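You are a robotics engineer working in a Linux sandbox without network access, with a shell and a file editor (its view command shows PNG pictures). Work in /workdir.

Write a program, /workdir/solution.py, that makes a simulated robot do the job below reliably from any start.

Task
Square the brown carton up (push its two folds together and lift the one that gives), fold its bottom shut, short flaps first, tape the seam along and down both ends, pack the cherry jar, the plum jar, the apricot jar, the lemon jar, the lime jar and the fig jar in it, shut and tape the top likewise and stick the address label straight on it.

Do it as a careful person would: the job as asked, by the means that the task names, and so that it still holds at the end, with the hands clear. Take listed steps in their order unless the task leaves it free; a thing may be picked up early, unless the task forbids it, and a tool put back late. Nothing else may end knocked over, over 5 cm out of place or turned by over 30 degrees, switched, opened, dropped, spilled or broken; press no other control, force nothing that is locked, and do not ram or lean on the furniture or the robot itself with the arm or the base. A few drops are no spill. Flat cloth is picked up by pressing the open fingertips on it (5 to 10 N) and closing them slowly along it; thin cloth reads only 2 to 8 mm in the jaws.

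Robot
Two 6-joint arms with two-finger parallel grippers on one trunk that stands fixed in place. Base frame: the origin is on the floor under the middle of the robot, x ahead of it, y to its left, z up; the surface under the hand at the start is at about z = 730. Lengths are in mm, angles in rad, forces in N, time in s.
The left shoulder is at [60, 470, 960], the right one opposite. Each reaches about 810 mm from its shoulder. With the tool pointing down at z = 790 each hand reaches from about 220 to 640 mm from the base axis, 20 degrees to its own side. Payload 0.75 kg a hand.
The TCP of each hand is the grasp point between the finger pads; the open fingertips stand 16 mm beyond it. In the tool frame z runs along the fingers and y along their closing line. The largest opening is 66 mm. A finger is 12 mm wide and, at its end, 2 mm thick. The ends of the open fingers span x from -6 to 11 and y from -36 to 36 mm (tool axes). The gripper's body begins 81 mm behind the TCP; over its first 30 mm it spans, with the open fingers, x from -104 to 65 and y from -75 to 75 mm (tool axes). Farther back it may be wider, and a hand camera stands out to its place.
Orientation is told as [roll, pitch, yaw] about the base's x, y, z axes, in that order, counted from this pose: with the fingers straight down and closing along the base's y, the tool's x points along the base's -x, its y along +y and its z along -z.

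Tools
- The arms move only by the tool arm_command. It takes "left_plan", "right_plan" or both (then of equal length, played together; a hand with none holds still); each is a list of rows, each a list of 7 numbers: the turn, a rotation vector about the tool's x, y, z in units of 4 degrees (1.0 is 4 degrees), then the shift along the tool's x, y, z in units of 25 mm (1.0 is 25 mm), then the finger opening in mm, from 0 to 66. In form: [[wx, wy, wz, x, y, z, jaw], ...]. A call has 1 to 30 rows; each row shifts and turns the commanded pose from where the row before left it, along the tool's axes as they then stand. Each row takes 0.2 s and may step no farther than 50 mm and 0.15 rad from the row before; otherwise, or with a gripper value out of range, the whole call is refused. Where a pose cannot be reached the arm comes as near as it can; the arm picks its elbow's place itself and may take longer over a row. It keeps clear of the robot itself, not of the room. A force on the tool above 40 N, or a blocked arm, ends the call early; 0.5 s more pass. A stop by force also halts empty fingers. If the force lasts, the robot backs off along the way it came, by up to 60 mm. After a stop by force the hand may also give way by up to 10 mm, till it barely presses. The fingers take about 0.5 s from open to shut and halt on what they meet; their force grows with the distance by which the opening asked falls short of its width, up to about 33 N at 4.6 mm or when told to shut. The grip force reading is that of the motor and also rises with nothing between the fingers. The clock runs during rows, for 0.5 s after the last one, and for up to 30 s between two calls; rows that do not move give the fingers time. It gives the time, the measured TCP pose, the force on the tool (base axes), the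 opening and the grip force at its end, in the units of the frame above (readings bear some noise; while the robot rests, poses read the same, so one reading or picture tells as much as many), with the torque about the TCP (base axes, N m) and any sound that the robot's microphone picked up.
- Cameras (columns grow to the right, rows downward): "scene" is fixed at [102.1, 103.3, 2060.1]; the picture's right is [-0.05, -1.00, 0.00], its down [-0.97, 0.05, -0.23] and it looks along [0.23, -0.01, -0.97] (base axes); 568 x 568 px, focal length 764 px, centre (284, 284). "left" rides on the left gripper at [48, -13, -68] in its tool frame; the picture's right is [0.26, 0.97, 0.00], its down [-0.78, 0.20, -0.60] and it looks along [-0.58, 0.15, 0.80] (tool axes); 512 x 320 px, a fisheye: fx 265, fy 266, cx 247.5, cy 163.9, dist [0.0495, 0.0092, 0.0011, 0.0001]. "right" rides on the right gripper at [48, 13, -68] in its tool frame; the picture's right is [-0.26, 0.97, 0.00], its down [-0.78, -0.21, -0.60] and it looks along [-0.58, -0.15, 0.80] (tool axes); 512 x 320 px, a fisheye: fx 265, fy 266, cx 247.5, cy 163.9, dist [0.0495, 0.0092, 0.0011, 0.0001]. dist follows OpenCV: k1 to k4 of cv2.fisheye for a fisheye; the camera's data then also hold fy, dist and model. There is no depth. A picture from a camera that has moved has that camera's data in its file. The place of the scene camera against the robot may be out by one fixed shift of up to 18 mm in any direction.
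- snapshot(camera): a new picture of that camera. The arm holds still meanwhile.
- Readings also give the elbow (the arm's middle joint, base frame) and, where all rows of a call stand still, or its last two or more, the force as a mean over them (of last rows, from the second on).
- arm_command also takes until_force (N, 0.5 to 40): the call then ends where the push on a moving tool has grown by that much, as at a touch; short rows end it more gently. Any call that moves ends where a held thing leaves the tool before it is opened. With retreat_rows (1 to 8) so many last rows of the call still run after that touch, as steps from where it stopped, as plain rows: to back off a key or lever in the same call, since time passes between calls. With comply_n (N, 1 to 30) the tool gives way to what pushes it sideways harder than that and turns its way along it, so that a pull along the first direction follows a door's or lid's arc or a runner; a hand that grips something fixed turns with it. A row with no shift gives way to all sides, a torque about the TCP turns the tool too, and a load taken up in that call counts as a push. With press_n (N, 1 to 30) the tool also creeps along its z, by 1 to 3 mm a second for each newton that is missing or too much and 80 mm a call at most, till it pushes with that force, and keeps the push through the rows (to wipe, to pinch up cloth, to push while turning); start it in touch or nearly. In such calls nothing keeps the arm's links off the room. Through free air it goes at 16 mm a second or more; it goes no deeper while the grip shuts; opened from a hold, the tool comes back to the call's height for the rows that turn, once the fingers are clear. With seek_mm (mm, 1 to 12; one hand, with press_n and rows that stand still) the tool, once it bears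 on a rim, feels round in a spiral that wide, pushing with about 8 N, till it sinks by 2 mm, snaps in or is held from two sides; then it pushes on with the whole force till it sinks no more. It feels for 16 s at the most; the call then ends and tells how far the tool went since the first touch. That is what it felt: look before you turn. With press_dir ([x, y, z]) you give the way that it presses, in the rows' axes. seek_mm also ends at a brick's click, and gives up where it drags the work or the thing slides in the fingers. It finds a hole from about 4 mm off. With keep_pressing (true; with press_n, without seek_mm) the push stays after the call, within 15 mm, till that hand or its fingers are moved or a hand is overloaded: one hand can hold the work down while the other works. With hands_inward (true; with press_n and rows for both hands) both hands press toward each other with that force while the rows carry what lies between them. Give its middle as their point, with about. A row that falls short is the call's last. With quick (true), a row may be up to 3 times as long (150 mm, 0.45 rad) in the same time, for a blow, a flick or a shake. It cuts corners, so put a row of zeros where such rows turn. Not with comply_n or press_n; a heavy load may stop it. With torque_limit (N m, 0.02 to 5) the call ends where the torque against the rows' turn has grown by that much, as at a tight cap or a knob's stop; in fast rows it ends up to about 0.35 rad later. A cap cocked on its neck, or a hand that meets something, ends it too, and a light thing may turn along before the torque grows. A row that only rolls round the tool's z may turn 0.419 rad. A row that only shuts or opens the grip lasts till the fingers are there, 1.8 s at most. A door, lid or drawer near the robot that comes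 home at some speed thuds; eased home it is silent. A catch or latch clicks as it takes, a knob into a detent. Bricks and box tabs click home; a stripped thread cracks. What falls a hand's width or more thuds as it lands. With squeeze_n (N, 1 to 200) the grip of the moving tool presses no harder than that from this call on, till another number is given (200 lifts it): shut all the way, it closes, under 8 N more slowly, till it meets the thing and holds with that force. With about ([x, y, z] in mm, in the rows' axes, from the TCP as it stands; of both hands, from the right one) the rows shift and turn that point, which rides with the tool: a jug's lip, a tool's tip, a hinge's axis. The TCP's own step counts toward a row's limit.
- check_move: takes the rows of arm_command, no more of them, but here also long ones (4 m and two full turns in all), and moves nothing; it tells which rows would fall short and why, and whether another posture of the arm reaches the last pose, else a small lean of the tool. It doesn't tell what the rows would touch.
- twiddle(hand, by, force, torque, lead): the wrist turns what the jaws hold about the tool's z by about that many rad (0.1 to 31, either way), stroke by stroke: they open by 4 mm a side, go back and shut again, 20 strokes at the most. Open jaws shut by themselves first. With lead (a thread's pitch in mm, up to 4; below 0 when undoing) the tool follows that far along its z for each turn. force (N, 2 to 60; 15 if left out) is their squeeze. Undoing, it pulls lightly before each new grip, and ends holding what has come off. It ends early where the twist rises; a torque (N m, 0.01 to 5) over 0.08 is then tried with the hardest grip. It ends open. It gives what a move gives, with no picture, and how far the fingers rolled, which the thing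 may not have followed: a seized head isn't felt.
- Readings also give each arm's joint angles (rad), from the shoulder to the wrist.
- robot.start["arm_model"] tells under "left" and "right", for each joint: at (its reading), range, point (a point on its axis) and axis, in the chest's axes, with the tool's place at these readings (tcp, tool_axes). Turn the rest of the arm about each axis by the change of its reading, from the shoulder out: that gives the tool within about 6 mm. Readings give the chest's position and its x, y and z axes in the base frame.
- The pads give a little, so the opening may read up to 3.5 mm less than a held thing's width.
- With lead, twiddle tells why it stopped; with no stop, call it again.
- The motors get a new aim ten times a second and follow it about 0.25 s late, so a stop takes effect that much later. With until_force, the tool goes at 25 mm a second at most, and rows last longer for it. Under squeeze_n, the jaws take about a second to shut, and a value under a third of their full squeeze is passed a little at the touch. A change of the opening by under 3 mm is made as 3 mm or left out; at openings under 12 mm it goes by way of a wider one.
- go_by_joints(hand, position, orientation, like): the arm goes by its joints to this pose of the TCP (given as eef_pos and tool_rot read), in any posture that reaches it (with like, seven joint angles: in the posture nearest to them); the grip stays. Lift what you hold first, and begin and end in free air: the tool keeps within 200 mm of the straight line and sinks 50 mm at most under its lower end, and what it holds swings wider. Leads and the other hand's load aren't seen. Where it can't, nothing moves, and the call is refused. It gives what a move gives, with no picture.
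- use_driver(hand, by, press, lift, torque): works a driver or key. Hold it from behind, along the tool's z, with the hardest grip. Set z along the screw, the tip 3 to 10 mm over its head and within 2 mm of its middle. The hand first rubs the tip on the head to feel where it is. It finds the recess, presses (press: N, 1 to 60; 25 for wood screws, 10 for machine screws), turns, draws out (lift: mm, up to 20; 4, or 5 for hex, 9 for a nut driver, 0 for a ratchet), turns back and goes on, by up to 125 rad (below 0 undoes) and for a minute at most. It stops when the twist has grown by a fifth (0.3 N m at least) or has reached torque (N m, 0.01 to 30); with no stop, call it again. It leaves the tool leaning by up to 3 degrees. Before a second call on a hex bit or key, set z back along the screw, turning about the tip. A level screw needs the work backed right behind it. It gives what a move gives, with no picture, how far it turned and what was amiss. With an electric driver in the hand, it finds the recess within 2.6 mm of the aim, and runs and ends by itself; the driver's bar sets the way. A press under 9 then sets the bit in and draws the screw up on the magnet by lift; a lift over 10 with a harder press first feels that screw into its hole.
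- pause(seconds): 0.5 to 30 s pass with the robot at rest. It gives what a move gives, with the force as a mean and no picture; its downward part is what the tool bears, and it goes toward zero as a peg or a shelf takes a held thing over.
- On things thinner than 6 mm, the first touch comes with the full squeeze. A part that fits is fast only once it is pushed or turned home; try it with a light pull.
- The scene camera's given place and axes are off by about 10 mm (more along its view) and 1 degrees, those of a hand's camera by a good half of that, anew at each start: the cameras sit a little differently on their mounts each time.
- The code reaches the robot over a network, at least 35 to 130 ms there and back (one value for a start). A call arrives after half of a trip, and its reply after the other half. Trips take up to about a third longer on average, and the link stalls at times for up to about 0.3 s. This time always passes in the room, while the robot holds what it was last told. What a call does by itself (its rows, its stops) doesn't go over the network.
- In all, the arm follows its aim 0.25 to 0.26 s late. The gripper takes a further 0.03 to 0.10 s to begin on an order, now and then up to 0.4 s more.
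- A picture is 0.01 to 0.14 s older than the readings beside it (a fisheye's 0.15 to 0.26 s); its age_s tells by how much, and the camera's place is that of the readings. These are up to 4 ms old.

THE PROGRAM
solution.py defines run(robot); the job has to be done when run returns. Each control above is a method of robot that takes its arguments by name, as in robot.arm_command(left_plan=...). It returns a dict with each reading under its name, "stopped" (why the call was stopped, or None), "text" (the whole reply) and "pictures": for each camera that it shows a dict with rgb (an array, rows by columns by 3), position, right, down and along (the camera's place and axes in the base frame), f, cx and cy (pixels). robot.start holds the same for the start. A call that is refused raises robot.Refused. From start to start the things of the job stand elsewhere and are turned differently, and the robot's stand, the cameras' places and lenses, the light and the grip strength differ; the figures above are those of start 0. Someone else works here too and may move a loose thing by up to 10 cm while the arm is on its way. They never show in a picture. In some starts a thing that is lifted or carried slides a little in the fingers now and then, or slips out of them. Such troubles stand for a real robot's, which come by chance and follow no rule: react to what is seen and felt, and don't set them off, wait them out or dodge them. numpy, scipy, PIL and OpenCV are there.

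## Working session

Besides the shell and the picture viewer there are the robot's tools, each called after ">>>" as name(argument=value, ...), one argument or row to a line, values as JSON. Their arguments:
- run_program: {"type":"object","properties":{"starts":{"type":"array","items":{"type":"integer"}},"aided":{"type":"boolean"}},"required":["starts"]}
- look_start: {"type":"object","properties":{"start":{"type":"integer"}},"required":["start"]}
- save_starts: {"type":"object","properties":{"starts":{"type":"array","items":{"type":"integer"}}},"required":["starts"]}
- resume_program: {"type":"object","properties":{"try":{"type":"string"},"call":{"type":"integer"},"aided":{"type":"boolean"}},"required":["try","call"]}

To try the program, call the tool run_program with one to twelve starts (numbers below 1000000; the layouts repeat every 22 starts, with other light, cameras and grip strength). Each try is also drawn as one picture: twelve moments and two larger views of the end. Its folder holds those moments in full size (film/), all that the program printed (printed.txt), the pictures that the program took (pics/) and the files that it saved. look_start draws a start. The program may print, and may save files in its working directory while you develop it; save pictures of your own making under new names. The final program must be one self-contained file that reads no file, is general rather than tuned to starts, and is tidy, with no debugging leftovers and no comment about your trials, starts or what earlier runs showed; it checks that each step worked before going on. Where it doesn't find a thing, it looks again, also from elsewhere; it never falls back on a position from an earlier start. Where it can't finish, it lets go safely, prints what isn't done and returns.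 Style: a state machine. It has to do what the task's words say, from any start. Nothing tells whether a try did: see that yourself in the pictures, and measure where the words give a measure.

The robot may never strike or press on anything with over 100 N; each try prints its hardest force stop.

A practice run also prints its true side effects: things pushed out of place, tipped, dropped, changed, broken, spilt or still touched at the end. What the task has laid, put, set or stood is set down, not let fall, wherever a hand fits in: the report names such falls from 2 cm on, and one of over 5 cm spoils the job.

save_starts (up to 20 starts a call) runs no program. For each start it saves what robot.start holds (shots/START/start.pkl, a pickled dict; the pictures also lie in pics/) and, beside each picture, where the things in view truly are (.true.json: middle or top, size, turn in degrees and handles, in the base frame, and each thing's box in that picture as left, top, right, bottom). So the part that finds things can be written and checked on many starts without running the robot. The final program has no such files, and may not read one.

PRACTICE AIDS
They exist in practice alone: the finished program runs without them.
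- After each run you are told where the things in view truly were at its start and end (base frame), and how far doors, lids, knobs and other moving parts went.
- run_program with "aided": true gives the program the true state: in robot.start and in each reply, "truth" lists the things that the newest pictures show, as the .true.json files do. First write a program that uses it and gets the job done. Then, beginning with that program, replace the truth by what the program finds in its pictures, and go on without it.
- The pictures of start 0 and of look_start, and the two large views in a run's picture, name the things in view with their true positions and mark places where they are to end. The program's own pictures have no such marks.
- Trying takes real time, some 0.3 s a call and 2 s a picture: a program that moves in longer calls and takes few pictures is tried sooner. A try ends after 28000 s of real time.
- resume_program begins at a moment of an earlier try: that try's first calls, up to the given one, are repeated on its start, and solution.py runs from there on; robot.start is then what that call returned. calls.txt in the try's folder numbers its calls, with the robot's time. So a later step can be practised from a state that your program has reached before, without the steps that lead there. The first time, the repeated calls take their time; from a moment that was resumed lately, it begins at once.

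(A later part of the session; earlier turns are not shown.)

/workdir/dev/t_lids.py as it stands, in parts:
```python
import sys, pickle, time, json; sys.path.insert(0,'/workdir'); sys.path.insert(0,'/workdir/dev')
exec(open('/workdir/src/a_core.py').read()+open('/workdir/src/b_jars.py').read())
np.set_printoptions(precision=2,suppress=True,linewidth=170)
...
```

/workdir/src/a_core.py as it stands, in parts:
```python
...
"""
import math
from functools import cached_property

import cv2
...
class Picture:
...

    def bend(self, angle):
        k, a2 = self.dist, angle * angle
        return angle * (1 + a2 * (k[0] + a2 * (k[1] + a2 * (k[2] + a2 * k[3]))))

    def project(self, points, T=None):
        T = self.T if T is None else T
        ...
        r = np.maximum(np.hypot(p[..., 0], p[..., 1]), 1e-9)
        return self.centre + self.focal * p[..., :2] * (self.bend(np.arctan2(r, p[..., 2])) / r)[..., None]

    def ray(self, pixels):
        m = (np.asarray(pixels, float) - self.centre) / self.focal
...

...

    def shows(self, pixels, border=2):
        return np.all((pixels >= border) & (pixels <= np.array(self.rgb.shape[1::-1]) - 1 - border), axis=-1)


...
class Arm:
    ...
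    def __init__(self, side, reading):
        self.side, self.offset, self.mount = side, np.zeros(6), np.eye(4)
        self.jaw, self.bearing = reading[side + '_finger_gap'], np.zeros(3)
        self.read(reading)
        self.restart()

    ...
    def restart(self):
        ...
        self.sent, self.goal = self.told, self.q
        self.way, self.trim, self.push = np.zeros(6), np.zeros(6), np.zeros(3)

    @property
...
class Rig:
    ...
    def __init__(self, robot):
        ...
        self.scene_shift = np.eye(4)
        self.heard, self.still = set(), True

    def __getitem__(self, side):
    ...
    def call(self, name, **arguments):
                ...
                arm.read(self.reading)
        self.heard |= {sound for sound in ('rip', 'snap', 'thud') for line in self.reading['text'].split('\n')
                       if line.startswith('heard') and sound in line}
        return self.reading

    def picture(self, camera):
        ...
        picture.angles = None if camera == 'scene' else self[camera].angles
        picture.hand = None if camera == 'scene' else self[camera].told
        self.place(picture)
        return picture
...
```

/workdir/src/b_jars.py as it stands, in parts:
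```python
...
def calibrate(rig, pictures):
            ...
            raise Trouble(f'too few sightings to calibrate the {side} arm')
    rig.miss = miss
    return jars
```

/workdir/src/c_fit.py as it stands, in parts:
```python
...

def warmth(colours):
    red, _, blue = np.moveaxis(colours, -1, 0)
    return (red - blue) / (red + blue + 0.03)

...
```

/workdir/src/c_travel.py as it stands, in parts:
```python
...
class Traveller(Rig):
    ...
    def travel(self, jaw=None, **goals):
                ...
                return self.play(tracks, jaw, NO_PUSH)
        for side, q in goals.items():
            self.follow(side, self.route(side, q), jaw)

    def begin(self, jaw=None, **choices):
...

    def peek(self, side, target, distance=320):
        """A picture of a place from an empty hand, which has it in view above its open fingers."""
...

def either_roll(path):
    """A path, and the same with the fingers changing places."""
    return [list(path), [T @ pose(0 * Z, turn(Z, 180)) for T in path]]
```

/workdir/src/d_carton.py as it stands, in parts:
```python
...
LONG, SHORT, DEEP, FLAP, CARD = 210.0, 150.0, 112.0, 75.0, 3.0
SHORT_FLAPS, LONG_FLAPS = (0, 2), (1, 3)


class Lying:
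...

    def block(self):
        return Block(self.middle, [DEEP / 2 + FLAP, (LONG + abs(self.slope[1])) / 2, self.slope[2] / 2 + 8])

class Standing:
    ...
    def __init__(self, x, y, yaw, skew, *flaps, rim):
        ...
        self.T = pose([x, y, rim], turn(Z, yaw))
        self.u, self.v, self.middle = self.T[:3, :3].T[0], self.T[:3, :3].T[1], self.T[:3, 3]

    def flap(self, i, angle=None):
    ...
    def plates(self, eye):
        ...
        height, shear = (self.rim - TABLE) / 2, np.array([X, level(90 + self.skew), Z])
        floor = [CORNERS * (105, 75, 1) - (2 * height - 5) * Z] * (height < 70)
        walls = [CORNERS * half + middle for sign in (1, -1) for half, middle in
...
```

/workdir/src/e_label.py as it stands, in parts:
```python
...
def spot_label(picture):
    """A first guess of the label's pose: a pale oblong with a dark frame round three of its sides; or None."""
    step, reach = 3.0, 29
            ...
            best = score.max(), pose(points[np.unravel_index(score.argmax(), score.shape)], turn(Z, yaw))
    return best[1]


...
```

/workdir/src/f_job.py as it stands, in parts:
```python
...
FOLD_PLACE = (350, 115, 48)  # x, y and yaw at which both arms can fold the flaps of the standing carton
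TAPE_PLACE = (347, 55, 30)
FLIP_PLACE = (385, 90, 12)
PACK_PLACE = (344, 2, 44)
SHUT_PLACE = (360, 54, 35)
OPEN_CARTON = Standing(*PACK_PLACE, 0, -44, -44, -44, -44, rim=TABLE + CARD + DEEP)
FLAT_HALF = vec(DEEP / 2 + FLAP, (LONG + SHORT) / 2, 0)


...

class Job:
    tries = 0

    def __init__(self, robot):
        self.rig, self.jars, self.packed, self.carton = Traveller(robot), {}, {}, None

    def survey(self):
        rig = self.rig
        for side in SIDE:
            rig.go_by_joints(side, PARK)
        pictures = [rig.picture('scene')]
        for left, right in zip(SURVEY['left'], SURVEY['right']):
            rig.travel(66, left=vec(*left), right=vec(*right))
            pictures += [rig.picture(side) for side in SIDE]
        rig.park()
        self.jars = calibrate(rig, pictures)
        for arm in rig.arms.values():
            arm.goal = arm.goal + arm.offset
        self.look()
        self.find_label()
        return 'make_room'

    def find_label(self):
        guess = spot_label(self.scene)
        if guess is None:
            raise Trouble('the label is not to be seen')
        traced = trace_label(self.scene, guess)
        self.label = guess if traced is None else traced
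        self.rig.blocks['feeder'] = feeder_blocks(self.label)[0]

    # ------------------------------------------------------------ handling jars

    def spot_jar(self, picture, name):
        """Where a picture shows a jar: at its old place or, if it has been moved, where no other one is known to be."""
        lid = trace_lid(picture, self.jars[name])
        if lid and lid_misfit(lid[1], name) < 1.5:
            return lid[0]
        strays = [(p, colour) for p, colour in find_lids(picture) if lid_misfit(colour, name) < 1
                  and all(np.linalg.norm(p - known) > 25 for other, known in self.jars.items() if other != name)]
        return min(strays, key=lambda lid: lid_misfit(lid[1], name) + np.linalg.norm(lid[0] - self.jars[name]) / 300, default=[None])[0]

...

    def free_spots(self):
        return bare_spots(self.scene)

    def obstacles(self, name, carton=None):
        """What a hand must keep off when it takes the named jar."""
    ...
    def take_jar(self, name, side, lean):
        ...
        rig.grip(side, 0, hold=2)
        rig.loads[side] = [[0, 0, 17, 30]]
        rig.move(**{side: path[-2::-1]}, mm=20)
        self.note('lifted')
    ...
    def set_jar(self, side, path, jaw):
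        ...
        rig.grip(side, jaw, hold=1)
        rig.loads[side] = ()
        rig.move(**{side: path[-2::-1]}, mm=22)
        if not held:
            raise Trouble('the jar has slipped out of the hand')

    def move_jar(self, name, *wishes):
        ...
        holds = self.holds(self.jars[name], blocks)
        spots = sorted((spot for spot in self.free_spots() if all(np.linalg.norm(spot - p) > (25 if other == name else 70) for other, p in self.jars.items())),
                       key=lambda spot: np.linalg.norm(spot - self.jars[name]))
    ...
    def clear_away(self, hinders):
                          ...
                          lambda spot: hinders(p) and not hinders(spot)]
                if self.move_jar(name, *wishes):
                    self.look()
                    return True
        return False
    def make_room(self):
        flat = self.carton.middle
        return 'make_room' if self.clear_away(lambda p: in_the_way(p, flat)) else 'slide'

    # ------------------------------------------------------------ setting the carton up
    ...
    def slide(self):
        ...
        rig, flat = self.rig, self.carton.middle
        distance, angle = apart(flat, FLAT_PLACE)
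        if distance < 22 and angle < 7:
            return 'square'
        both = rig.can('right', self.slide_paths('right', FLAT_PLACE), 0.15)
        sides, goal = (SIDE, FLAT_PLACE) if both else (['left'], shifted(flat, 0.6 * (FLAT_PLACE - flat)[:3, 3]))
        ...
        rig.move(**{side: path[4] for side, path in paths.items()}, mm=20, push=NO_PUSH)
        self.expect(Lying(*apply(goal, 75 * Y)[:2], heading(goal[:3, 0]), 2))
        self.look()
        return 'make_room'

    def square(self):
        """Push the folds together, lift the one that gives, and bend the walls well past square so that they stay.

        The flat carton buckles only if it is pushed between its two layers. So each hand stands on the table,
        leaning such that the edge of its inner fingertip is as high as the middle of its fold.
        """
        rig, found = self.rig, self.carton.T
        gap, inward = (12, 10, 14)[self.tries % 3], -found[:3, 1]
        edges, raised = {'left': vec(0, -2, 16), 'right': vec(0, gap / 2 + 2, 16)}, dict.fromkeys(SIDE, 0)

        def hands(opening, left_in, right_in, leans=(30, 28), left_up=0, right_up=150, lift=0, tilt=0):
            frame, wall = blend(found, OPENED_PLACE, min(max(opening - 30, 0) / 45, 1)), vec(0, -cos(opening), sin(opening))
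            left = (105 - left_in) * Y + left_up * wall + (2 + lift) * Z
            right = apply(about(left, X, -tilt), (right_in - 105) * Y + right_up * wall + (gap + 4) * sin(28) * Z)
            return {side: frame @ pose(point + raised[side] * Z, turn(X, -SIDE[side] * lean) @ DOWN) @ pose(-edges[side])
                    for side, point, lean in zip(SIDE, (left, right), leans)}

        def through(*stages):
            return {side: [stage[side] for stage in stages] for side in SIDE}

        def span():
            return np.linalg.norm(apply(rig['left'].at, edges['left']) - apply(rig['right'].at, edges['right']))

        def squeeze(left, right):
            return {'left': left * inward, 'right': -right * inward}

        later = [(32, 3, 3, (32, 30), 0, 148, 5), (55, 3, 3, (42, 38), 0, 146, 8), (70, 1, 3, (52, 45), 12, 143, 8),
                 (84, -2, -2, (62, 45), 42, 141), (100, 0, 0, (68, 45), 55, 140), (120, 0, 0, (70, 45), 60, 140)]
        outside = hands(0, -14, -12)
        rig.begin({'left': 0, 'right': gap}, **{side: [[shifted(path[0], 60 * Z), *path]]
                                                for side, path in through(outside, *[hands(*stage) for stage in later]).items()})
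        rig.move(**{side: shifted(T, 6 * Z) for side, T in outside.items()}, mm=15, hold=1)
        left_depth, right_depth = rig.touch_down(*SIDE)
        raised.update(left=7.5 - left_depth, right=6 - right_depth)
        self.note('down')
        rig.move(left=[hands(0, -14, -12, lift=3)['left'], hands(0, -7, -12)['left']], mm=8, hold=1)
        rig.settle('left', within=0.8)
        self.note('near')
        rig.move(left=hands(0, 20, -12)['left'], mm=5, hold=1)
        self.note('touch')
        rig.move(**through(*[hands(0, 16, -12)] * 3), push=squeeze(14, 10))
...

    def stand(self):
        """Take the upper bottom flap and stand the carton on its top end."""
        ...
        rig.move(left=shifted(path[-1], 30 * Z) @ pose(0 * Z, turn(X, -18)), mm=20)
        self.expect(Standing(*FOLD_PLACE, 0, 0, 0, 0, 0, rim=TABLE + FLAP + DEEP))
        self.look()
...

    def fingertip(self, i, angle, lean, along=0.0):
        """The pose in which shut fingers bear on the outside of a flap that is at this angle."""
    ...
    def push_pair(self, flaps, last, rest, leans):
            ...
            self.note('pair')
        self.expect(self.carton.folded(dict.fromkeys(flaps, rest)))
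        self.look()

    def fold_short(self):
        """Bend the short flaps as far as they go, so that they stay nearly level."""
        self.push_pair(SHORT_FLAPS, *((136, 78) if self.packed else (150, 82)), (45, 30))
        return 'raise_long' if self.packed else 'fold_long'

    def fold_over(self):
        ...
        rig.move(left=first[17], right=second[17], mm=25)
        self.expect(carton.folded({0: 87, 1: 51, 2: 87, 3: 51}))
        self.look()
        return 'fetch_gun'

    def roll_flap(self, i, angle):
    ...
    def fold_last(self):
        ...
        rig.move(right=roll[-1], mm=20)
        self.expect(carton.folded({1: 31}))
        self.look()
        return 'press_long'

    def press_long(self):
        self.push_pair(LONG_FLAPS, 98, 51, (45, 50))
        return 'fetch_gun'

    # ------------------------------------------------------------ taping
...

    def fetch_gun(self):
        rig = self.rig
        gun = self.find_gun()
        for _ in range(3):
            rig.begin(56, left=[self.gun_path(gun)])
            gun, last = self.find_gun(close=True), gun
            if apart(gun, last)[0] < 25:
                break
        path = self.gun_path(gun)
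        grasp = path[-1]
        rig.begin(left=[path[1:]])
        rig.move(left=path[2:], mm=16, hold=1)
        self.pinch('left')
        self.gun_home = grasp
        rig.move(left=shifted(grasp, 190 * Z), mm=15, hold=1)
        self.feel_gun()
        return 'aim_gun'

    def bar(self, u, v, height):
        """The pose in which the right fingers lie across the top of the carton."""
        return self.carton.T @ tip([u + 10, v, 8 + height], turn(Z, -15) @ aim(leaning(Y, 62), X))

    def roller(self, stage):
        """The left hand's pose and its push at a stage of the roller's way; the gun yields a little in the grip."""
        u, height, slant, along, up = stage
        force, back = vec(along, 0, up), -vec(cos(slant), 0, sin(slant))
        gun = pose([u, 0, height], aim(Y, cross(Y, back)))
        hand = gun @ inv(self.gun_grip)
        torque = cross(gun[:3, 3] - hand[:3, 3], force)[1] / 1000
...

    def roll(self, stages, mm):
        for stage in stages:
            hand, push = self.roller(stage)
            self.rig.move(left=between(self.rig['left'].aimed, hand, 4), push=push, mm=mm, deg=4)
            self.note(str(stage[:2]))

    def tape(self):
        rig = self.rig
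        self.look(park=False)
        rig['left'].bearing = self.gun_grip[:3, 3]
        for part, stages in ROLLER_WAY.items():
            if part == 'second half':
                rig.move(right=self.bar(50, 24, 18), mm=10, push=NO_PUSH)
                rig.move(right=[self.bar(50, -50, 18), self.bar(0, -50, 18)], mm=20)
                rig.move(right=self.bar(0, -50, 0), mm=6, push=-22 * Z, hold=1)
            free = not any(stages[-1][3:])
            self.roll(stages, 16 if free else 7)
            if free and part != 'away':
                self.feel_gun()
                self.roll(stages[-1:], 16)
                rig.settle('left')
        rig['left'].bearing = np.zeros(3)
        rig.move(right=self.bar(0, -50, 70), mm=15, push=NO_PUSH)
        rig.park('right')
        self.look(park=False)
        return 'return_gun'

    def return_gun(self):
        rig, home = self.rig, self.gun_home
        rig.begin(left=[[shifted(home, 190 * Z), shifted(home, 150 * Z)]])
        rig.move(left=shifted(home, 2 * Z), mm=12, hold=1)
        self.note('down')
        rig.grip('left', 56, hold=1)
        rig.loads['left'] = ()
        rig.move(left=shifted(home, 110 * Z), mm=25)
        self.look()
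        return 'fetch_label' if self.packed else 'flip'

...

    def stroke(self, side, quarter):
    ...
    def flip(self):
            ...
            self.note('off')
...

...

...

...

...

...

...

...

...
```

View /workdir/v/a.png

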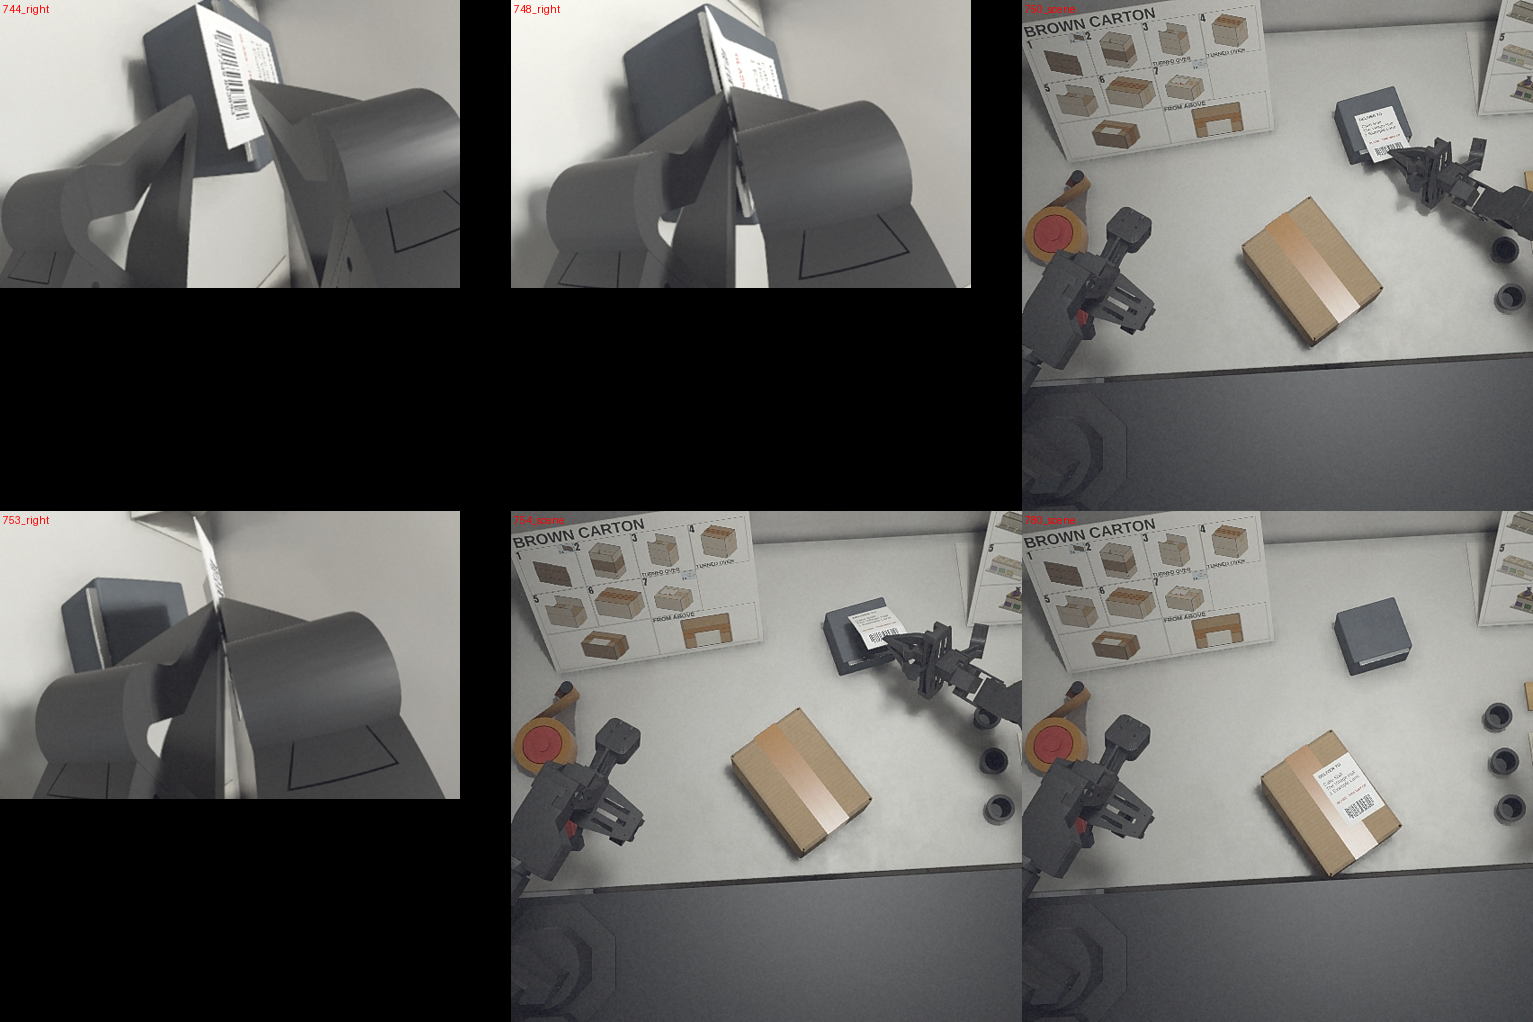

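```bash
cd /workdir; python3 - <<'EOF'
import re
def sub(f, a, b):
    s = open(f).read(); assert s.count(a) == 1, (f, a[:60], s.count(a)); open(f, 'w').write(s.replace(a, b))
def cut(f, a, b, new):
    s = open(f).read(); assert s.count(a) == 1, (f, a, s.count(a)); i = s.index(a); j = s.index(b, i) if b else len(s); open(f, 'w').write(s[:i] + new + s[j:])
A, T, J = 'src/a_core.py', 'src/c_travel.py', 'src/f_job.py'
sub(A, 'import math\n', 'import math\nfrom collections import Counter\n')
cut(A, '    def ray(self, pixels):', '    def shows(', '')
sub(A, '''    def bend(self, angle):
        k, a2 = self.dist, angle * angle
        return angle * (1 + a2 * (k[0] + a2 * (k[1] + a2 * (k[2] + a2 * k[3]))))

''', '')
sub(A, '''        return self.centre + self.focal * p[..., :2] * (self.bend(np.arctan2(r, p[..., 2])) / r)[..., None]
''', '''        angle = np.arctan2(r, p[..., 2])
        return self.centre + self.focal * p[..., :2] * (angle * np.polyval([*self.dist[::-1], 1], angle ** 2) / r)[..., None]
''')
sub(A, '''        self.heard, self.still = set(), True
''', '''        self.heard, self.still = Counter(), True
''')
sub(A, '''        self.heard |= {sound for sound in ('rip', 'snap', 'thud') for line in self.reading['text'].split('\\n')
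                       if line.startswith('heard') and sound in line}
''', '''        self.heard.update({sound for sound in ('rip', 'snap') for line in self.reading['text'].split('\\n')
                           if line.startswith('heard') and sound in line})
''')
sub(A, '''        picture.hand = None if camera == 'scene' else self[camera].told
''', '')
sub(A, '''        self.jaw, self.bearing = reading[side + '_finger_gap'], np.zeros(3)
''', '''        self.jaw = reading[side + '_finger_gap']
''')
sub(A, '''        self.way, self.trim, self.push = np.zeros(6), np.zeros(6), np.zeros(3)
''', '''        self.way, self.trim, self.push, self.bearing = np.zeros(6), np.zeros(6), np.zeros(3), np.zeros(3)
''')
sub(T, '''        for side, q in goals.items():
            self.follow(side, self.route(side, q), jaw)
''', '''        for side in sorted(goals, key=lambda side: -self.clearance(side, goals[side])):
            self.follow(side, self.route(side, goals[side]), jaw)
''')
cut(T, '    def peek(', '\n\ndef either_roll', '''    def peek(self, target, distance=360):
        """Pictures of a place from those of the empty hands that can have it in view above their open fingers."""
        goals = dict.fromkeys(SIDE, PARK)
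        for side in SIDE:
            toward = unit((target - shoulder(side)) * (1, 1, 0))
            views = [pose(target - far * leaning(toward, tilt), aim(leaning(toward, tilt - 21), cross(Z, toward)))
                     for far in (distance, 0.8 * distance) for tilt in (32, 44, 20, 56, 8, 68, -5)]
            goals[side] = next((q for T in views for q in postures(side, T)[:1]
                                if self.ease(side, q, [T]) > 0.15 and self.clearance(side, q, goals[other(side)]) > 25), PARK)
        self.travel(66, **goals)
        return [self.picture(side) for side in SIDE if goals[side] is not PARK]

    def back_off(self, side, away):
        """Draw a hand away from whatever it touches, and then up as far as it goes with ease."""
        arm = self[side]
        first, home = shifted(arm.aimed, away), unit((shoulder(side) - arm.aimed[:3, 3]) * (1, 1, 0))
        paths = [[first, shifted(first, rise * Z + inward * home)] for rise in (100, 50, 10) for inward in (0, 35)]
        self.move(**{side: max(paths, key=lambda path: min(self.ease(side, arm.goal, path), 0.06))}, mm=15)
''')
sub('src/d_carton.py', '''        self.u, self.v, self.middle = self.T[:3, :3].T[0], self.T[:3, :3].T[1], self.T[:3, 3]
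''', '''        self.u, self.v, self.upright = self.T[:3, 0], self.T[:3, 1], rim == UPRIGHT
''')
sub('src/d_carton.py', '''SHORT_FLAPS, LONG_FLAPS = (0, 2), (1, 3)
''', '''SHORT_FLAPS, LONG_FLAPS = (0, 2), (1, 3)
BOTTOM_UP, UPRIGHT = TABLE + FLAP + DEEP, TABLE + CARD + DEEP  # the height of the upper rim
''')
sub('src/d_carton.py', '''- (2 * height - 5) * Z] * (height < 70)''', '''- (2 * height - 5) * Z] * self.upright''')
sub('src/d_carton.py', '''    def block(self):
        out = FLAP''', '''    def stands_at(self, place, mm, deg):
        return np.linalg.norm(self.values[:2] - place[:2]) < mm and abs(self.yaw - place[2]) < deg

    def block(self):
        out = FLAP''')

# ---------------- job
sub(J, 'TAPE_PLACE = (347, 55, 30)', 'TAPE_PLACE = (337, 45, 37)'); sub(J, 'SHUT_PLACE = (360, 54, 35)', 'SHUT_PLACE = (367, 36, 37)')
sub(J, "OPEN_CARTON = Standing(*PACK_PLACE, 0, -44, -44, -44, -44, rim=TABLE + CARD + DEEP)\nFLAT_HALF = vec(DEEP / 2 + FLAP, (LONG + SHORT) / 2, 0)\n",
 '''OPEN_CARTON = Standing(*PACK_PLACE, 0, -44, -44, -44, -44, rim=UPRIGHT)
SWEEP = [vec(x, y, LID_LEVEL) for x, y in ((460, 590), (520, 300), (520, 0), (500, -250), (300, -200), (300, 300))]
TRIES = {'make_room': 16, 'slide': 6, 'square': 6, 'crease': 5, 'draw_near': 8, 'spread': 6, 'pack': 24, 'recover': 12, 'return_jar': 6, 'return_gun': 6}
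''')
cut(J, 'class Job:', '    def free_spots', '''class Job:
    """The state machine. Each state is a method that does one step, checks it, and gives the name of the next state."""

    def __init__(self, robot):
        self.rig, self.visits = Traveller(robot), Counter()
        self.scene = self.carton = self.label = None
        self.jars, self.packed = {}, {}  # the lids on the table, and those in the carton in its frame
        self.seams, self.sealed, self.labelled = 0, False, False
        self.carried = self.gun_home = self.gun_grip = self.label_hand = None

    def work(self):
        state = 'survey'
        while state != 'done':
            self.visits[state, self.seams] += 1
            self.tries = self.visits[state, self.seams] - 1
            if self.tries >= TRIES.get(state, 4):
                return self.give_up(state)
            try:
                state = self.step(state)
            except (Trouble, ValueError) as trouble:
                print(f'{state}: {trouble}')
                state = 'recover'
        print('The carton is packed, taped and labelled.')

    def step(self, state):
        return getattr(self, state)()

    def next_state(self):
        """What is to be done next, going by how the carton was last seen."""
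        carton = self.carton
        if isinstance(carton, Lying):
            return 'stand' if carton.opening > 64 else 'square' if carton.opening > 8 else 'make_room'
        short, long = carton.flaps[::2], carton.flaps[1::2]
        if self.seams == 2:
            return 'done' if self.labelled else 'fetch_label'
        if self.seams == 1 and not carton.upright:
            return 'flip'
        if carton.upright and self.jars:
            return 'draw_near' if not carton.stands_at(PACK_PLACE, 25, 10) else 'spread' if max(carton.flaps) > -26 else 'pack'
        if min(long) > 20:
            return 'fetch_gun' if min(long) > 42 else 'press_long'
        if min(short) < 68:
            return 'crease' if min(short) < 11 and not carton.upright else 'fold_short'
        if carton.upright:
            return 'raise_long' if long[0] < -22 else 'fold_over'
        return 'fold_long' if long[1] < 20 else 'fold_last'

    def recover(self):
        """Draw both hands back from what they touch, put back what they carry, and look."""
        rig = self.rig
        rig.call('pause', seconds=1.0)
        for side, arm in rig.arms.items():
            arm.restart()
            if len(rig.loads[side]) and arm.gap < 12:
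                self.carried = self.gun_home = None
                rig.loads[side] = ()
            if not len(rig.loads[side]) and not (self.label_hand and self.label_hand[0] == side):
                rig.grip(side, min(arm.gap + 10, 66), hold=1)
        for side, arm in rig.arms.items():
            if np.abs(arm.q - PARK).max() > 0.2:
                fingers, gun = arm.at[:3, 2], side == 'left' and self.gun_home is not None
                outward = 15 * unit((apply(arm.at, self.gun_grip[:3, 3]) - self.carton.T[:3, 3]) * (1, 1, 0)) if gun else None
                rig.back_off(side, outward + 20 * Z if gun else 45 * Z if fingers[2] < -0.93 else -45 * fingers)
        if self.carried or self.label_hand or self.gun_home is not None:
            return 'return_jar' if self.carried else 'lay_label' if self.label_hand else 'return_gun'
        if self.label is None:
            return 'survey'
        self.look(self.carton, *self.carton.hinges)
        return self.next_state()

    def give_up(self, state):
        rig = self.rig
        for side, arm in rig.arms.items():
            try:
                if len(rig.loads[side]):
                    rig.call('arm_command', until_force=12, **{side + '_plan': [[0, 0, 0, *(-0.5 * arm.told[2, :3]).tolist(), 0]] * 30})
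                    arm.restart()
                    rig.grip(side, 66, hold=2)
                    rig.loads[side] = ()
                    rig.back_off(side, 30 * Z)
                rig.park(side)
            except Trouble as trouble:
                print(f'The {side} hand stays where it is: {trouble}')
        missing = ['tape the bottom'] * (self.seams < 1) + [f'pack the {name} jar' for name in JARS if name not in self.packed]
        print(f"Stopped at '{state}'. Not done: " + ', '.join(missing + ['tape the top'] * (self.seams < 2) + ['stick the label on']))

    # ------------------------------------------------------------ looking

    def survey(self):
        """Calibrate the arms and the cameras on the jars' lids, and find the things."""
        rig = self.rig
        for side in SIDE:
            rig.go_by_joints(side, PARK)
        pictures = [rig.picture('scene')]
        for left, right in zip(SURVEY['left'], SURVEY['right']):
            rig.travel(66, left=vec(*left) + 0.07 * self.tries, right=vec(*right) + 0.07 * self.tries)
            pictures += [rig.picture(side) for side in SIDE]
        rig.park()
        self.jars = calibrate(rig, pictures)
        for arm in rig.arms.values():
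            arm.restart()
        self.look(spot_carton(pictures[0], Lying(*FLAT_PLACE[:2, 3], 0, 2)))
        for name in JARS:
            if name not in self.jars:
                self.jars[name] = self.find_jar(name)
        self.find_label()
        return self.next_state()

    def glance(self):
        self.rig.park()
        self.scene = self.rig.picture('scene')
        return self.scene

    def expect(self, carton):
        self.carton = carton
        self.rig.blocks['carton'] = carton.block()

    def lids(self):
        return {**self.jars, **{name: apply(self.carton.T, p) for name, p in self.packed.items()}}

    def look(self, expected, *hinges):
        """Find the carton with all three cameras: as expected but for some hinges, or else anywhere, or as it was before."""
        before = self.carton or expected
        self.expect(expected)
        pictures = [*self.rig.peek(middle_of(expected)), self.glance()]
        clutter = [lid + JAR_SHAPE for name, lid in self.lids().items() if name in self.jars or min(expected.flaps) < 0]
        fits = [fit_carton(pictures, expected, hinges, clutter)]
        if fits[0][1] < 0.8:
            fits += [fit_carton(pictures, spot_carton(self.scene, guess), guess.hinges, clutter) for guess in (expected, before)]
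        carton, agreement = max(fits, key=lambda fit: fit[1])
        self.note(f'agreement {[round(float(fit[1]), 2) for fit in fits]}')
        if agreement < 0.62:
            raise Trouble('the carton does not look as it should')
        self.expect(carton)
        return pictures

    def search(self, spot, thing, place=None):
        """Spot a thing in the scene camera's picture, or from the hands: first at its last known place, then all over the table."""
        for target in [None] + [place] * (place is not None) + SWEEP:
            for picture in [self.glance()] if target is None else self.rig.peek(target):
                found = spot(picture)
                if found is not None:
                    return found
        raise Trouble(f'the {thing} is not to be seen')

    def find_label(self):
        self.label = self.search(spot_label, 'label', None if self.label is None else self.label[:3, 3])
        self.rig.blocks['feeder'] = feeder_blocks(self.label)[0]

    # ------------------------------------------------------------ handling jars

    def spot_jar(self, picture, name):
        """Where a picture shows a jar: at its old place or, if it has been moved, where no other one is known to be."""
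        old, others = self.jars.get(name), [p for other, p in self.lids().items() if other != name]
        lid = old is not None and trace_lid(picture, old)
        if lid and lid_misfit(lid[1], name) < 1.5:
            return lid[0]
        strays = [(lid_misfit(colour, name) + (0 if old is None else np.linalg.norm(p - old) / 300), p) for p, colour in find_lids(picture)
                  if lid_misfit(colour, name) < 1 and all(np.linalg.norm(p - known) > 25 for known in others)]
        return min(strays, key=lambda stray: stray[0], default=(0, None))[1]

    def find_jar(self, name):
        return self.search(lambda picture: self.spot_jar(picture, name), f'{name} jar', self.jars.get(name))

''')
sub(J, '''        rig.loads[side] = [[0, 0, 17, 30]]
''', '''        rig.loads[side], self.carried = [[0, 0, 17, 30]], (side, path)
''')
sub(J, '''        rig.loads[side] = ()
        rig.move(**{side: path[-2::-1]}, mm=22)
        if not held:
            raise Trouble('the jar has slipped out of the hand')
''', '''        rig.loads[side], self.carried = (), None
        rig.move(**{side: path[-2::-1]}, mm=22)
        if not held:
            raise Trouble('the jar has slipped out of the hand')

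    def return_jar(self):
        side, path = self.carried
        self.rig.park(other(side))
        self.set_jar(side, *self.rig.begin(**{side: [path]}), jaw=62)
        self.look(self.carton)
        return self.next_state()
''')
sub(J, '''                if self.move_jar(name, *wishes):
                    self.look()
''', '''                if self.move_jar(name, *wishes):
                    self.glance()
''')
sub(J, '''        return 'make_room' if self.clear_away(lambda p: in_the_way(p, flat)) else 'slide'
''', '''        if self.clear_away(lambda p: in_the_way(p, flat)):
            return 'make_room'
        distance, angle = apart(flat, FLAT_PLACE)
        return 'square' if distance < 22 and angle < 7 else 'slide'
''')
sub(J, '''        distance, angle = apart(flat, FLAT_PLACE)
        if distance < 22 and angle < 7:
            return 'square'
        both''', '''        both''')
sub(J, '''        self.expect(Lying(*apply(goal, 75 * Y)[:2], heading(goal[:3, 0]), 2))
        self.look()
        return 'make_room'
''', '''        self.look(Lying(*apply(goal, 75 * Y)[:2], heading(goal[:3, 0]), 2))
        return self.next_state()
''')
cut(J, '    def square(self):', '    def stand(self):', '''    def square(self):
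        """Push the folds together, lift the one that gives, and bend the walls well past square so that they stay."""
        rig, folds = self.rig, Folds(self.carton, (12, 10, 14)[self.tries % 3])
        stages = [stage for stage in SQUARING if stage[0] > self.carton.opening + 4]
        outside = folds.hands(0, -14, -12) if self.carton.opening < 8 else folds.hands(self.carton.opening, -18, -18, stages[0][3], 0, 146, 8)
        rig.begin({'left': 0, 'right': folds.gap},
                  **{side: [[shifted(T, 60 * Z), T, *[folds.hands(*stage)[side] for stage in stages]]] for side, T in outside.items()})
        rig.move(**{side: shifted(T, 6 * Z) for side, T in outside.items()}, mm=15, hold=1)
        if self.carton.opening < 8:
            self.buckle(folds)
        for stage in stages:
            rig.move(**folds.hands(*stage), mm=9, deg=4, push=folds.squeeze(11, 11) if stage[0] < 60 else NO_PUSH)
            self.note(f'{stage[0]} {folds.span(rig):.0f}')
        left, right, across = rig['left'].aimed, rig['right'].aimed, OPENED_PLACE[:3, 1]
        rig.move(left=[shifted(left, 22 * across + 10 * Z), shifted(left, 90 * across + 110 * Z)], mm=25)
        rig.move(right=shifted(right, 30 * across - 35 * Z), mm=8, hold=10)
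        self.note('135')
        rig.move(right=[shifted(right, b * across + z * Z) for b, z in ((20, -5), (-10, 30), (-50, 70), (-100, 110))], mm=10)
        self.look(Lying(*OPENED_PLACE[:2, 3], heading(OPENED_PLACE[:3, 0]), 88), *Lying.hinges)
        return self.next_state()

    def buckle(self, folds):
        """The flat carton gives only to a push between its two layers, so the hands first feel for the table."""
        rig = self.rig
        left_depth, right_depth = rig.touch_down(*SIDE)
        folds.raised.update(left=7.5 - left_depth, right=6 - right_depth)
        self.note('down')
        rig.move(left=[folds.hands(0, -14, -12, lift=3)['left'], folds.hands(0, -7, -12)['left']], mm=8, hold=1)
        rig.settle('left', within=0.8)
        self.note('near')
        rig.move(left=folds.hands(0, 20, -12)['left'], mm=5, hold=1)
        self.note('touch')
        rig.move(**{side: [T] * 3 for side, T in folds.hands(0, 16, -12).items()}, push=folds.squeeze(14, 10))
        flat = folds.span(rig)
        self.note(f'squeezed {flat:.0f}')
        rig.move(**folds.hands(0, 16, -12, tilt=11), mm=12, hold=1)
        self.note(f'lifted {folds.span(rig):.0f}')
        for force in (19, 24, 28):
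            if flat - folds.span(rig) < 10:
                rig.move(left=[folds.hands(0, 24, -12, lift=2)['left']] * 3, push=folds.squeeze(force, 0), hold=1)
                self.note(f'pushed {force} {folds.span(rig):.0f}')
        if flat - folds.span(rig) < 10:
            rig.move(**{side: [T] * 2 for side, T in folds.hands(0, 8, -12, lift=2).items()}, mm=6, push=NO_PUSH)
            raise Trouble('the carton does not give')

''')
sub(J, '''class Job:
''', '''# The stages of squaring: the carton's opening, how far each hand is inside its fold, the hands' leans,
# how far each is up the slanting wall, and how far the left one is off the table.
SQUARING = [(32, 3, 3, (32, 30), 0, 148, 5), (55, 3, 3, (42, 38), 0, 146, 8), (70, 1, 3, (52, 45), 12, 143, 8),
            (84, -2, -2, (62, 45), 42, 141), (100, 0, 0, (68, 45), 55, 140), (120, 0, 0, (70, 45), 60, 140)]


class Folds:
    """The hands at the two folds of the lying carton.

    On the table each leans such that the edge of its inner fingertip is as high as the middle of its fold.
    """

    def __init__(self, carton, gap):
        self.carton, self.gap, self.raised = carton, gap, dict.fromkeys(SIDE, 0)
        self.edges = {'left': vec(0, -2, 16), 'right': vec(0, gap / 2 + 2, 16)}

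    def hands(self, opening, left_in, right_in, leans=(30, 28), left_up=0, right_up=150, lift=0, tilt=0):
        frame = blend(self.carton.T, OPENED_PLACE, np.clip((opening - max(self.carton.opening, 30)) / 45, 0, 1))
        wall = vec(0, -cos(opening), sin(opening))
        left = (105 - left_in) * Y + left_up * wall + (2 + lift) * Z
        right = apply(about(left, X, -tilt), (right_in - 105) * Y + right_up * wall + (self.gap + 4) * sin(28) * Z)
        return {side: frame @ pose(point + self.raised[side] * Z, turn(X, -SIDE[side] * lean) @ DOWN) @ pose(-self.edges[side])
                for side, point, lean in zip(SIDE, (left, right), leans)}

    def squeeze(self, left, right):
        return {'left': -left * self.carton.T[:3, 1], 'right': right * self.carton.T[:3, 1]}

    def span(self, rig):
        return np.linalg.norm(np.subtract(*[apply(rig[side].at, edge) for side, edge in self.edges.items()]))


class Job:
''')
cut(J, "        self.expect(Standing(*FOLD_PLACE, 0, 0, 0, 0, 0, rim=TABLE + FLAP + DEEP))", '    def fingertip(', '''        self.look(Standing(*FOLD_PLACE, 0, 0, 0, 0, 0, rim=BOTTOM_UP))
        return self.next_state()

    def pinch(self, side, least=0.6):
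        self.rig.grip(side, 0, hold=2)
        self.note(f'pinched {self.rig[side].gap}')
        if self.rig[side].gap < least:
            raise Trouble(f'the {side} fingers have shut on nothing')

    # ------------------------------------------------------------ folding an end shut

    def bend_flap(self, i, place, angles):
        """Take a flap by its edge with the left hand, and bend it through the angles while the carton goes to its place."""
        rig, carton = self.rig, self.carton
        flaps = [carton.flap(i), *[(carton if carton.upright else place).flap(i, a) for a in (carton.flaps[i], *angles)], place.flap(i)]
        path = [flap @ pose(60 * Z, DOWN) for flap in flaps]
        path, = rig.begin(40, left=either_roll([backed(path[0], 55), *path, backed(path[-1], 55)]))
        rig.move(left=path[1], mm=20, hold=1)
        self.pinch('left')
        rig.move(left=path[2:-1], mm=12, deg=4, hold=1)
        rig.grip('left', 40, hold=1)
        rig.move(left=path[-1], mm=25)
        self.look(place, 4 + i)
        return self.next_state()

    def crease(self):
        """Bend a short flap in between the long ones, where it keeps the carton square."""
        carton = self.carton
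        i = next(i for i in SHORT_FLAPS if carton.flaps[i] < 11)
        return self.bend_flap(i, Standing(*FOLD_PLACE, carton.skew / 2, *carton.flaps, rim=BOTTOM_UP).folded({i: 21}), (16, 32, 48, 35))

''')
sub(J, '''        self.expect(self.carton.folded(dict.fromkeys(flaps, rest)))
        self.look()
''', '''        self.look(self.carton.folded(dict.fromkeys(flaps, rest)), *[4 + i for i in flaps])
        return self.next_state()
''')
sub(J, '''        self.push_pair(SHORT_FLAPS, *((136, 78) if self.packed else (150, 82)), (45, 30))
        return 'raise_long' if self.packed else 'fold_long'
''', '''        return self.push_pair(SHORT_FLAPS, *((136, 78) if self.carton.upright else (150, 82)), (45, 30))

    def raise_long(self):
        placed = Standing(*SHUT_PLACE, 0, *self.carton.flaps, rim=UPRIGHT)
        return self.bend_flap(1, placed.folded({1: -2}), (-25, -8, 12, 12, -2))
''')
sub(J, '''        self.expect(carton.folded({0: 87, 1: 51, 2: 87, 3: 51}))
        self.look()
        return 'fetch_gun'
''', '''        self.look(carton.folded({0: 87, 1: 51, 2: 87, 3: 51}), 5, 7)
        return self.next_state()
''')
sub(J, '''        self.look()
        return 'fold_last'
''', '''        self.look(self.carton, 7)
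        return self.next_state()
''')
sub(J, '''        self.expect(carton.folded({1: 31}))
        self.look()
        return 'press_long'
''', '''        self.look(carton.folded({1: 31}), 5)
        return self.next_state()
''')
sub(J, '''        self.push_pair(LONG_FLAPS, 98, 51, (45, 50))
        return 'fetch_gun'
''', '''        return self.push_pair(LONG_FLAPS, 98, 51, (45, 50))
''')
cut(J, '    def fetch_gun(self):', '    def bar(', '''    def fetch_gun(self):
        rig = self.rig
        rough = self.search(spot_gun, 'tape gun')
        rig.park('right')
        rig.begin(56, left=[self.gun_path(rough)])
        gun = spot_gun(rig.picture('left'))
        self.note('gun', gun)
        if gun is None or apart(gun, rough)[0] > 30:
            raise Trouble('the tape gun has moved')
        path, = rig.begin(left=[self.gun_path(gun)[1:]])
        rig.move(left=path[1:], mm=16, hold=1)
        self.pinch('left', 15)
        self.gun_home, self.gun_grip, self.sealed = path[-1], gun_grip(42), False
        rig.loads['left'] = gun_load(self.gun_grip)
        rig.move(left=shifted(self.gun_home, 190 * Z), mm=15, hold=1)
        self.feel_gun()
        return 'aim_gun'

    def feel_gun(self):
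        """See how the gun hangs in the hand."""
        rig = self.rig
        grip = held_gun(rig.picture('left'), forward('left', rig['left'].q), [self.gun_grip, *map(gun_grip, (35, 42, 49, 56))])
        self.note('grip', grip)
        if grip is None:
            raise Trouble('the tape gun does not show in the hand')
        self.gun_grip, rig.loads['left'] = grip, gun_load(grip)

''')
cut(J, '    def roll(self, stages, mm):', '    # ------------------------------------------------------------ turning', '''    def roll(self, stages, mm):
        """Take the roller through the stages. Gives how often the tape was heard to come off the roll, and to part."""
        rig = self.rig
        rig.heard.clear()
        for stage in stages:
            hand, push = self.roller(stage)
            rig.move(left=between(rig['left'].aimed, hand, 4), push=push, mm=mm, deg=4)
            self.note(f'{stage[:2]} {dict(rig.heard)}')
        return rig.heard['rip'], rig.heard['snap']

    def tape(self):
        """Roll the tape up the near end, along the seam and down the far end, and cut it there."""
        rig, heard = self.rig, {}
        rig['left'].bearing = self.gun_grip[:3, 3]
        for part, stages in ROLLER_WAY.items():
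            if part == 'second half':
                rig.move(right=self.bar(50, 24, 18), mm=10, push=NO_PUSH)
                rig.move(right=[self.bar(50, -50, 18), self.bar(0, -50, 18)], mm=20)
                rig.move(right=self.bar(0, -50, 0), mm=6, push=-22 * Z, hold=1)
            free = not any(stages[-1][3:])
            heard[part] = self.roll(stages, 16 if free else 7)
            if free and part != 'away':
                self.feel_gun()
                self.roll(stages[-1:], 16)
                rig.settle('left')
        rig['left'].bearing = np.zeros(3)
        rig.move(right=self.bar(0, -50, 70), mm=15, push=NO_PUSH)
        rig.park('right')
        self.sealed = all(heard[part][0] >= 2 for part in ('near end', 'first half', 'second half', 'far end'))
        self.note(f'heard {heard}')
        return 'return_gun'

    def return_gun(self):
        rig, home = self.rig, self.gun_home
        rig.park('right')
        rig.begin(left=[[shifted(home, 190 * Z), shifted(home, 150 * Z)]])
        rig.move(left=shifted(home, 2 * Z), mm=12, hold=1)
        self.note('down')
        rig.grip('left', 56, hold=1)
        rig.loads['left'], self.gun_home = (), None
        rig.move(left=shifted(home, 110 * Z), mm=25)
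        self.look(self.carton.folded({1: 90, 3: 90}) if self.sealed else self.carton, 5, 7)
        if self.sealed and min(self.carton.flaps[1::2]) > 78:
            self.seams += 1
        else:
            print('The tape has not taken all along the seam.')
        return self.next_state()

''')
cut(J, "        self.expect(Standing(*FLIP_PLACE, 0, 0, 0, 0, 0, rim=TABLE + CARD + DEEP))", '    def way_to_pack', '''        self.look(Standing(*FLIP_PLACE, 0, 0, 0, 0, 0, rim=UPRIGHT))
        return self.next_state()

    def draw_near(self):
        """Bring the carton to where both hands reach into it."""
        if self.clear_away(lambda p: near_place(p, *np.linspace(self.carton.values[:3], PACK_PLACE, 3))):
            return 'draw_near'
        return self.bend_flap(1, Standing(*PACK_PLACE, 0, *self.carton.flaps, rim=UPRIGHT), ())

    def spread(self):
        """Bend two opposite top flaps outward, to make way for the hands."""
        rig, carton, paths = self.rig, self.carton, {}
        flaps = LONG_FLAPS if max(carton.flaps[1::2]) > -26 else SHORT_FLAPS
        for side, i in zip(SIDE, flaps):
            outward = carton.flap(i, 0)[:3, 1]
            R = aim(leaning(-outward, 20), cross(Z, outward))
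            angles = *np.linspace(carton.flaps[i] + 25, -90, 9), -65, -45, -28
            path = [tip(apply(carton.flap(i, a), np.interp(a, (-50, 25), (50, 64)) * Z), R) for a in angles]
            paths[side] = [[shifted(path[0], 50 * Z), *path, shifted(path[-1], 50 * Z)]]
        left, right = rig.begin(60, **paths)
        for part, mm, hold in ((slice(1, 2), 20, 0), (slice(2, 6), 9, 0), (slice(6, 10), 9, 3), (slice(10, 13), 9, 0), (slice(13, 14), 25, 0)):
            rig.move(left=left[part], right=right[part], mm=mm, hold=hold)
            self.note('spread')
        self.look(carton.folded(dict.fromkeys(flaps, -44)), *[4 + i for i in flaps])
        return self.next_state()

''')
cut(J, '    def pack(self):', '    # ------------------------------------------------------------ the label', '''    def pack(self):
        """Pack the next jar that can be had, if need be by way of a handier spot."""
        self.follow_jars()
        carton = self.carton
        free = [slot for slot in SLOTS if all(np.linalg.norm(p[:2] - slot[:2]) > 45 for p in self.packed.values())]
        for name in (name for name in JARS if name in self.jars):
            way = self.way_to_pack(name, self.jars[name], carton, free)
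            if way:
                side, slot = way
                if self.take_jar(name, side, slot[-1]):
                    self.set_jar(side, *self.rig.begin(**{side: slot_paths(carton, side, slot)}), jaw=55)
                    self.packed[name] = vec(*slot[:2], LID_LEVEL + slot[2] - carton.rim)
                    del self.jars[name]
            if way or self.move_jar(name, lambda spot: self.way_to_pack(name, spot, carton, free)):
                self.look(carton)
                return self.next_state()
        raise Trouble(f"out of reach: {', '.join(self.jars)}")

''')
cut(J, '    def fetch_label(self):', '    def press_label', '''    def fetch_label(self):
        rig = self.rig
        self.find_label()
        closer = [label for label in (trace_label(picture, self.label) for picture in rig.peek(self.label[:3, 3], 260)) if label is not None]
        self.label = blend(closer[0], closer[-1], 0.5) if closer else self.label
        self.note(f'label {len(closer)}', self.label)
        _, side, hold = max(self.label_ways(), key=lambda way: way[0])
        rig.park(other(side))
        path, = rig.begin(24, **{side: [peel_path(self.label, hold)]})
        rig.move(**{side: path[1]}, mm=20)
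        rig.settle(side)
        rig.move(**{side: path[2]}, mm=8, hold=1)
        self.pinch(side, 0)
        self.label_hand = side, hold
        rig.move(**{side: path[3]}, mm=6)
        self.note('peeling')
        rig.move(**{side: path[4:]}, mm=8)
        self.note('peeled')
        return 'lay_label'

''')
cut(J, '    def lay_label(self):', None, '''    def lay_label(self):
        """One hand lays the label down; the other presses it on, first its far end and then the rest."""
        rig, (side, hold) = self.rig, self.label_hand
        place = self.label_place(side)
        rig.park(other(side))
        path, = rig.begin(**{side: [lay_path(place, hold)]})
        left_behind = spot_label(rig.picture('scene'))
        if left_behind is not None and apart(left_behind, self.label)[0] < 110:
            self.label_hand = None
            raise Trouble('the label is still on its feeder')
        rig.move(**{side: path[1:-1]}, mm=8, hold=1)
        self.note('laid')
        self.press_label(other(side), place, (48, 28, 8))
        rig.grip(side, 14, hold=1)
        self.label_hand, self.labelled = None, True
        rig.move(**{side: [path[-1], shifted(path[-1], 60 * Z)]}, mm=8)
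        rig.park(side)
        self.press_label(other(side), place, (-12, -32, -50))
        pictures = self.look(self.carton)
        seen = [label for label in (trace_label(picture, self.label_place(side)) for picture in pictures) if label is not None]
        self.note(f'label {[np.round(apart(label, self.label_place(side)), 1).tolist() for label in seen]}')
        if not seen or apart(seen[0], self.label_place(side))[1] > 8:
            print('The label is not seen to lie straight on the carton.')
        return 'done'


def run(robot):
    Job(robot).work()
''')
sub(J, "    def free_spots(self):\n        return bare_spots(self.scene)\n\n", "")
sub(J, "self.free_spots()", "bare_spots(self.scene)")
sub('src/c_fit.py', '''

def warmth(''', '''JAR_SHAPE = np.vstack([(JAR_RADIUS + 3) * CIRCLE + z * Z for z in (2, -JAR_HEIGHT)])


def warmth(''')
sub('src/e_label.py', '''    """A first guess of the label's pose: a pale oblong with a dark frame round three of its sides; or None."""''', '''    """The label's pose on its feeder, or None: a pale oblong with a dark frame round three of its sides."""''')
sub('src/e_label.py', '''    return best[1]
''', '''    traced = None if best[1] is None else trace_label(picture, best[1])
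    return best[1] if traced is None else traced
''')
sub('src/b_jars.py', "    rig.miss = miss\n", "")
EOF
grep -n "TABLE + FLAP\|TABLE + CARD\|self.look()" src/*.py
```

```text
src/d_carton.py:7:BOTTOM_UP, UPRIGHT = TABLE + FLAP + DEEP, TABLE + CARD + DEEP  # the height of the upper rim
```

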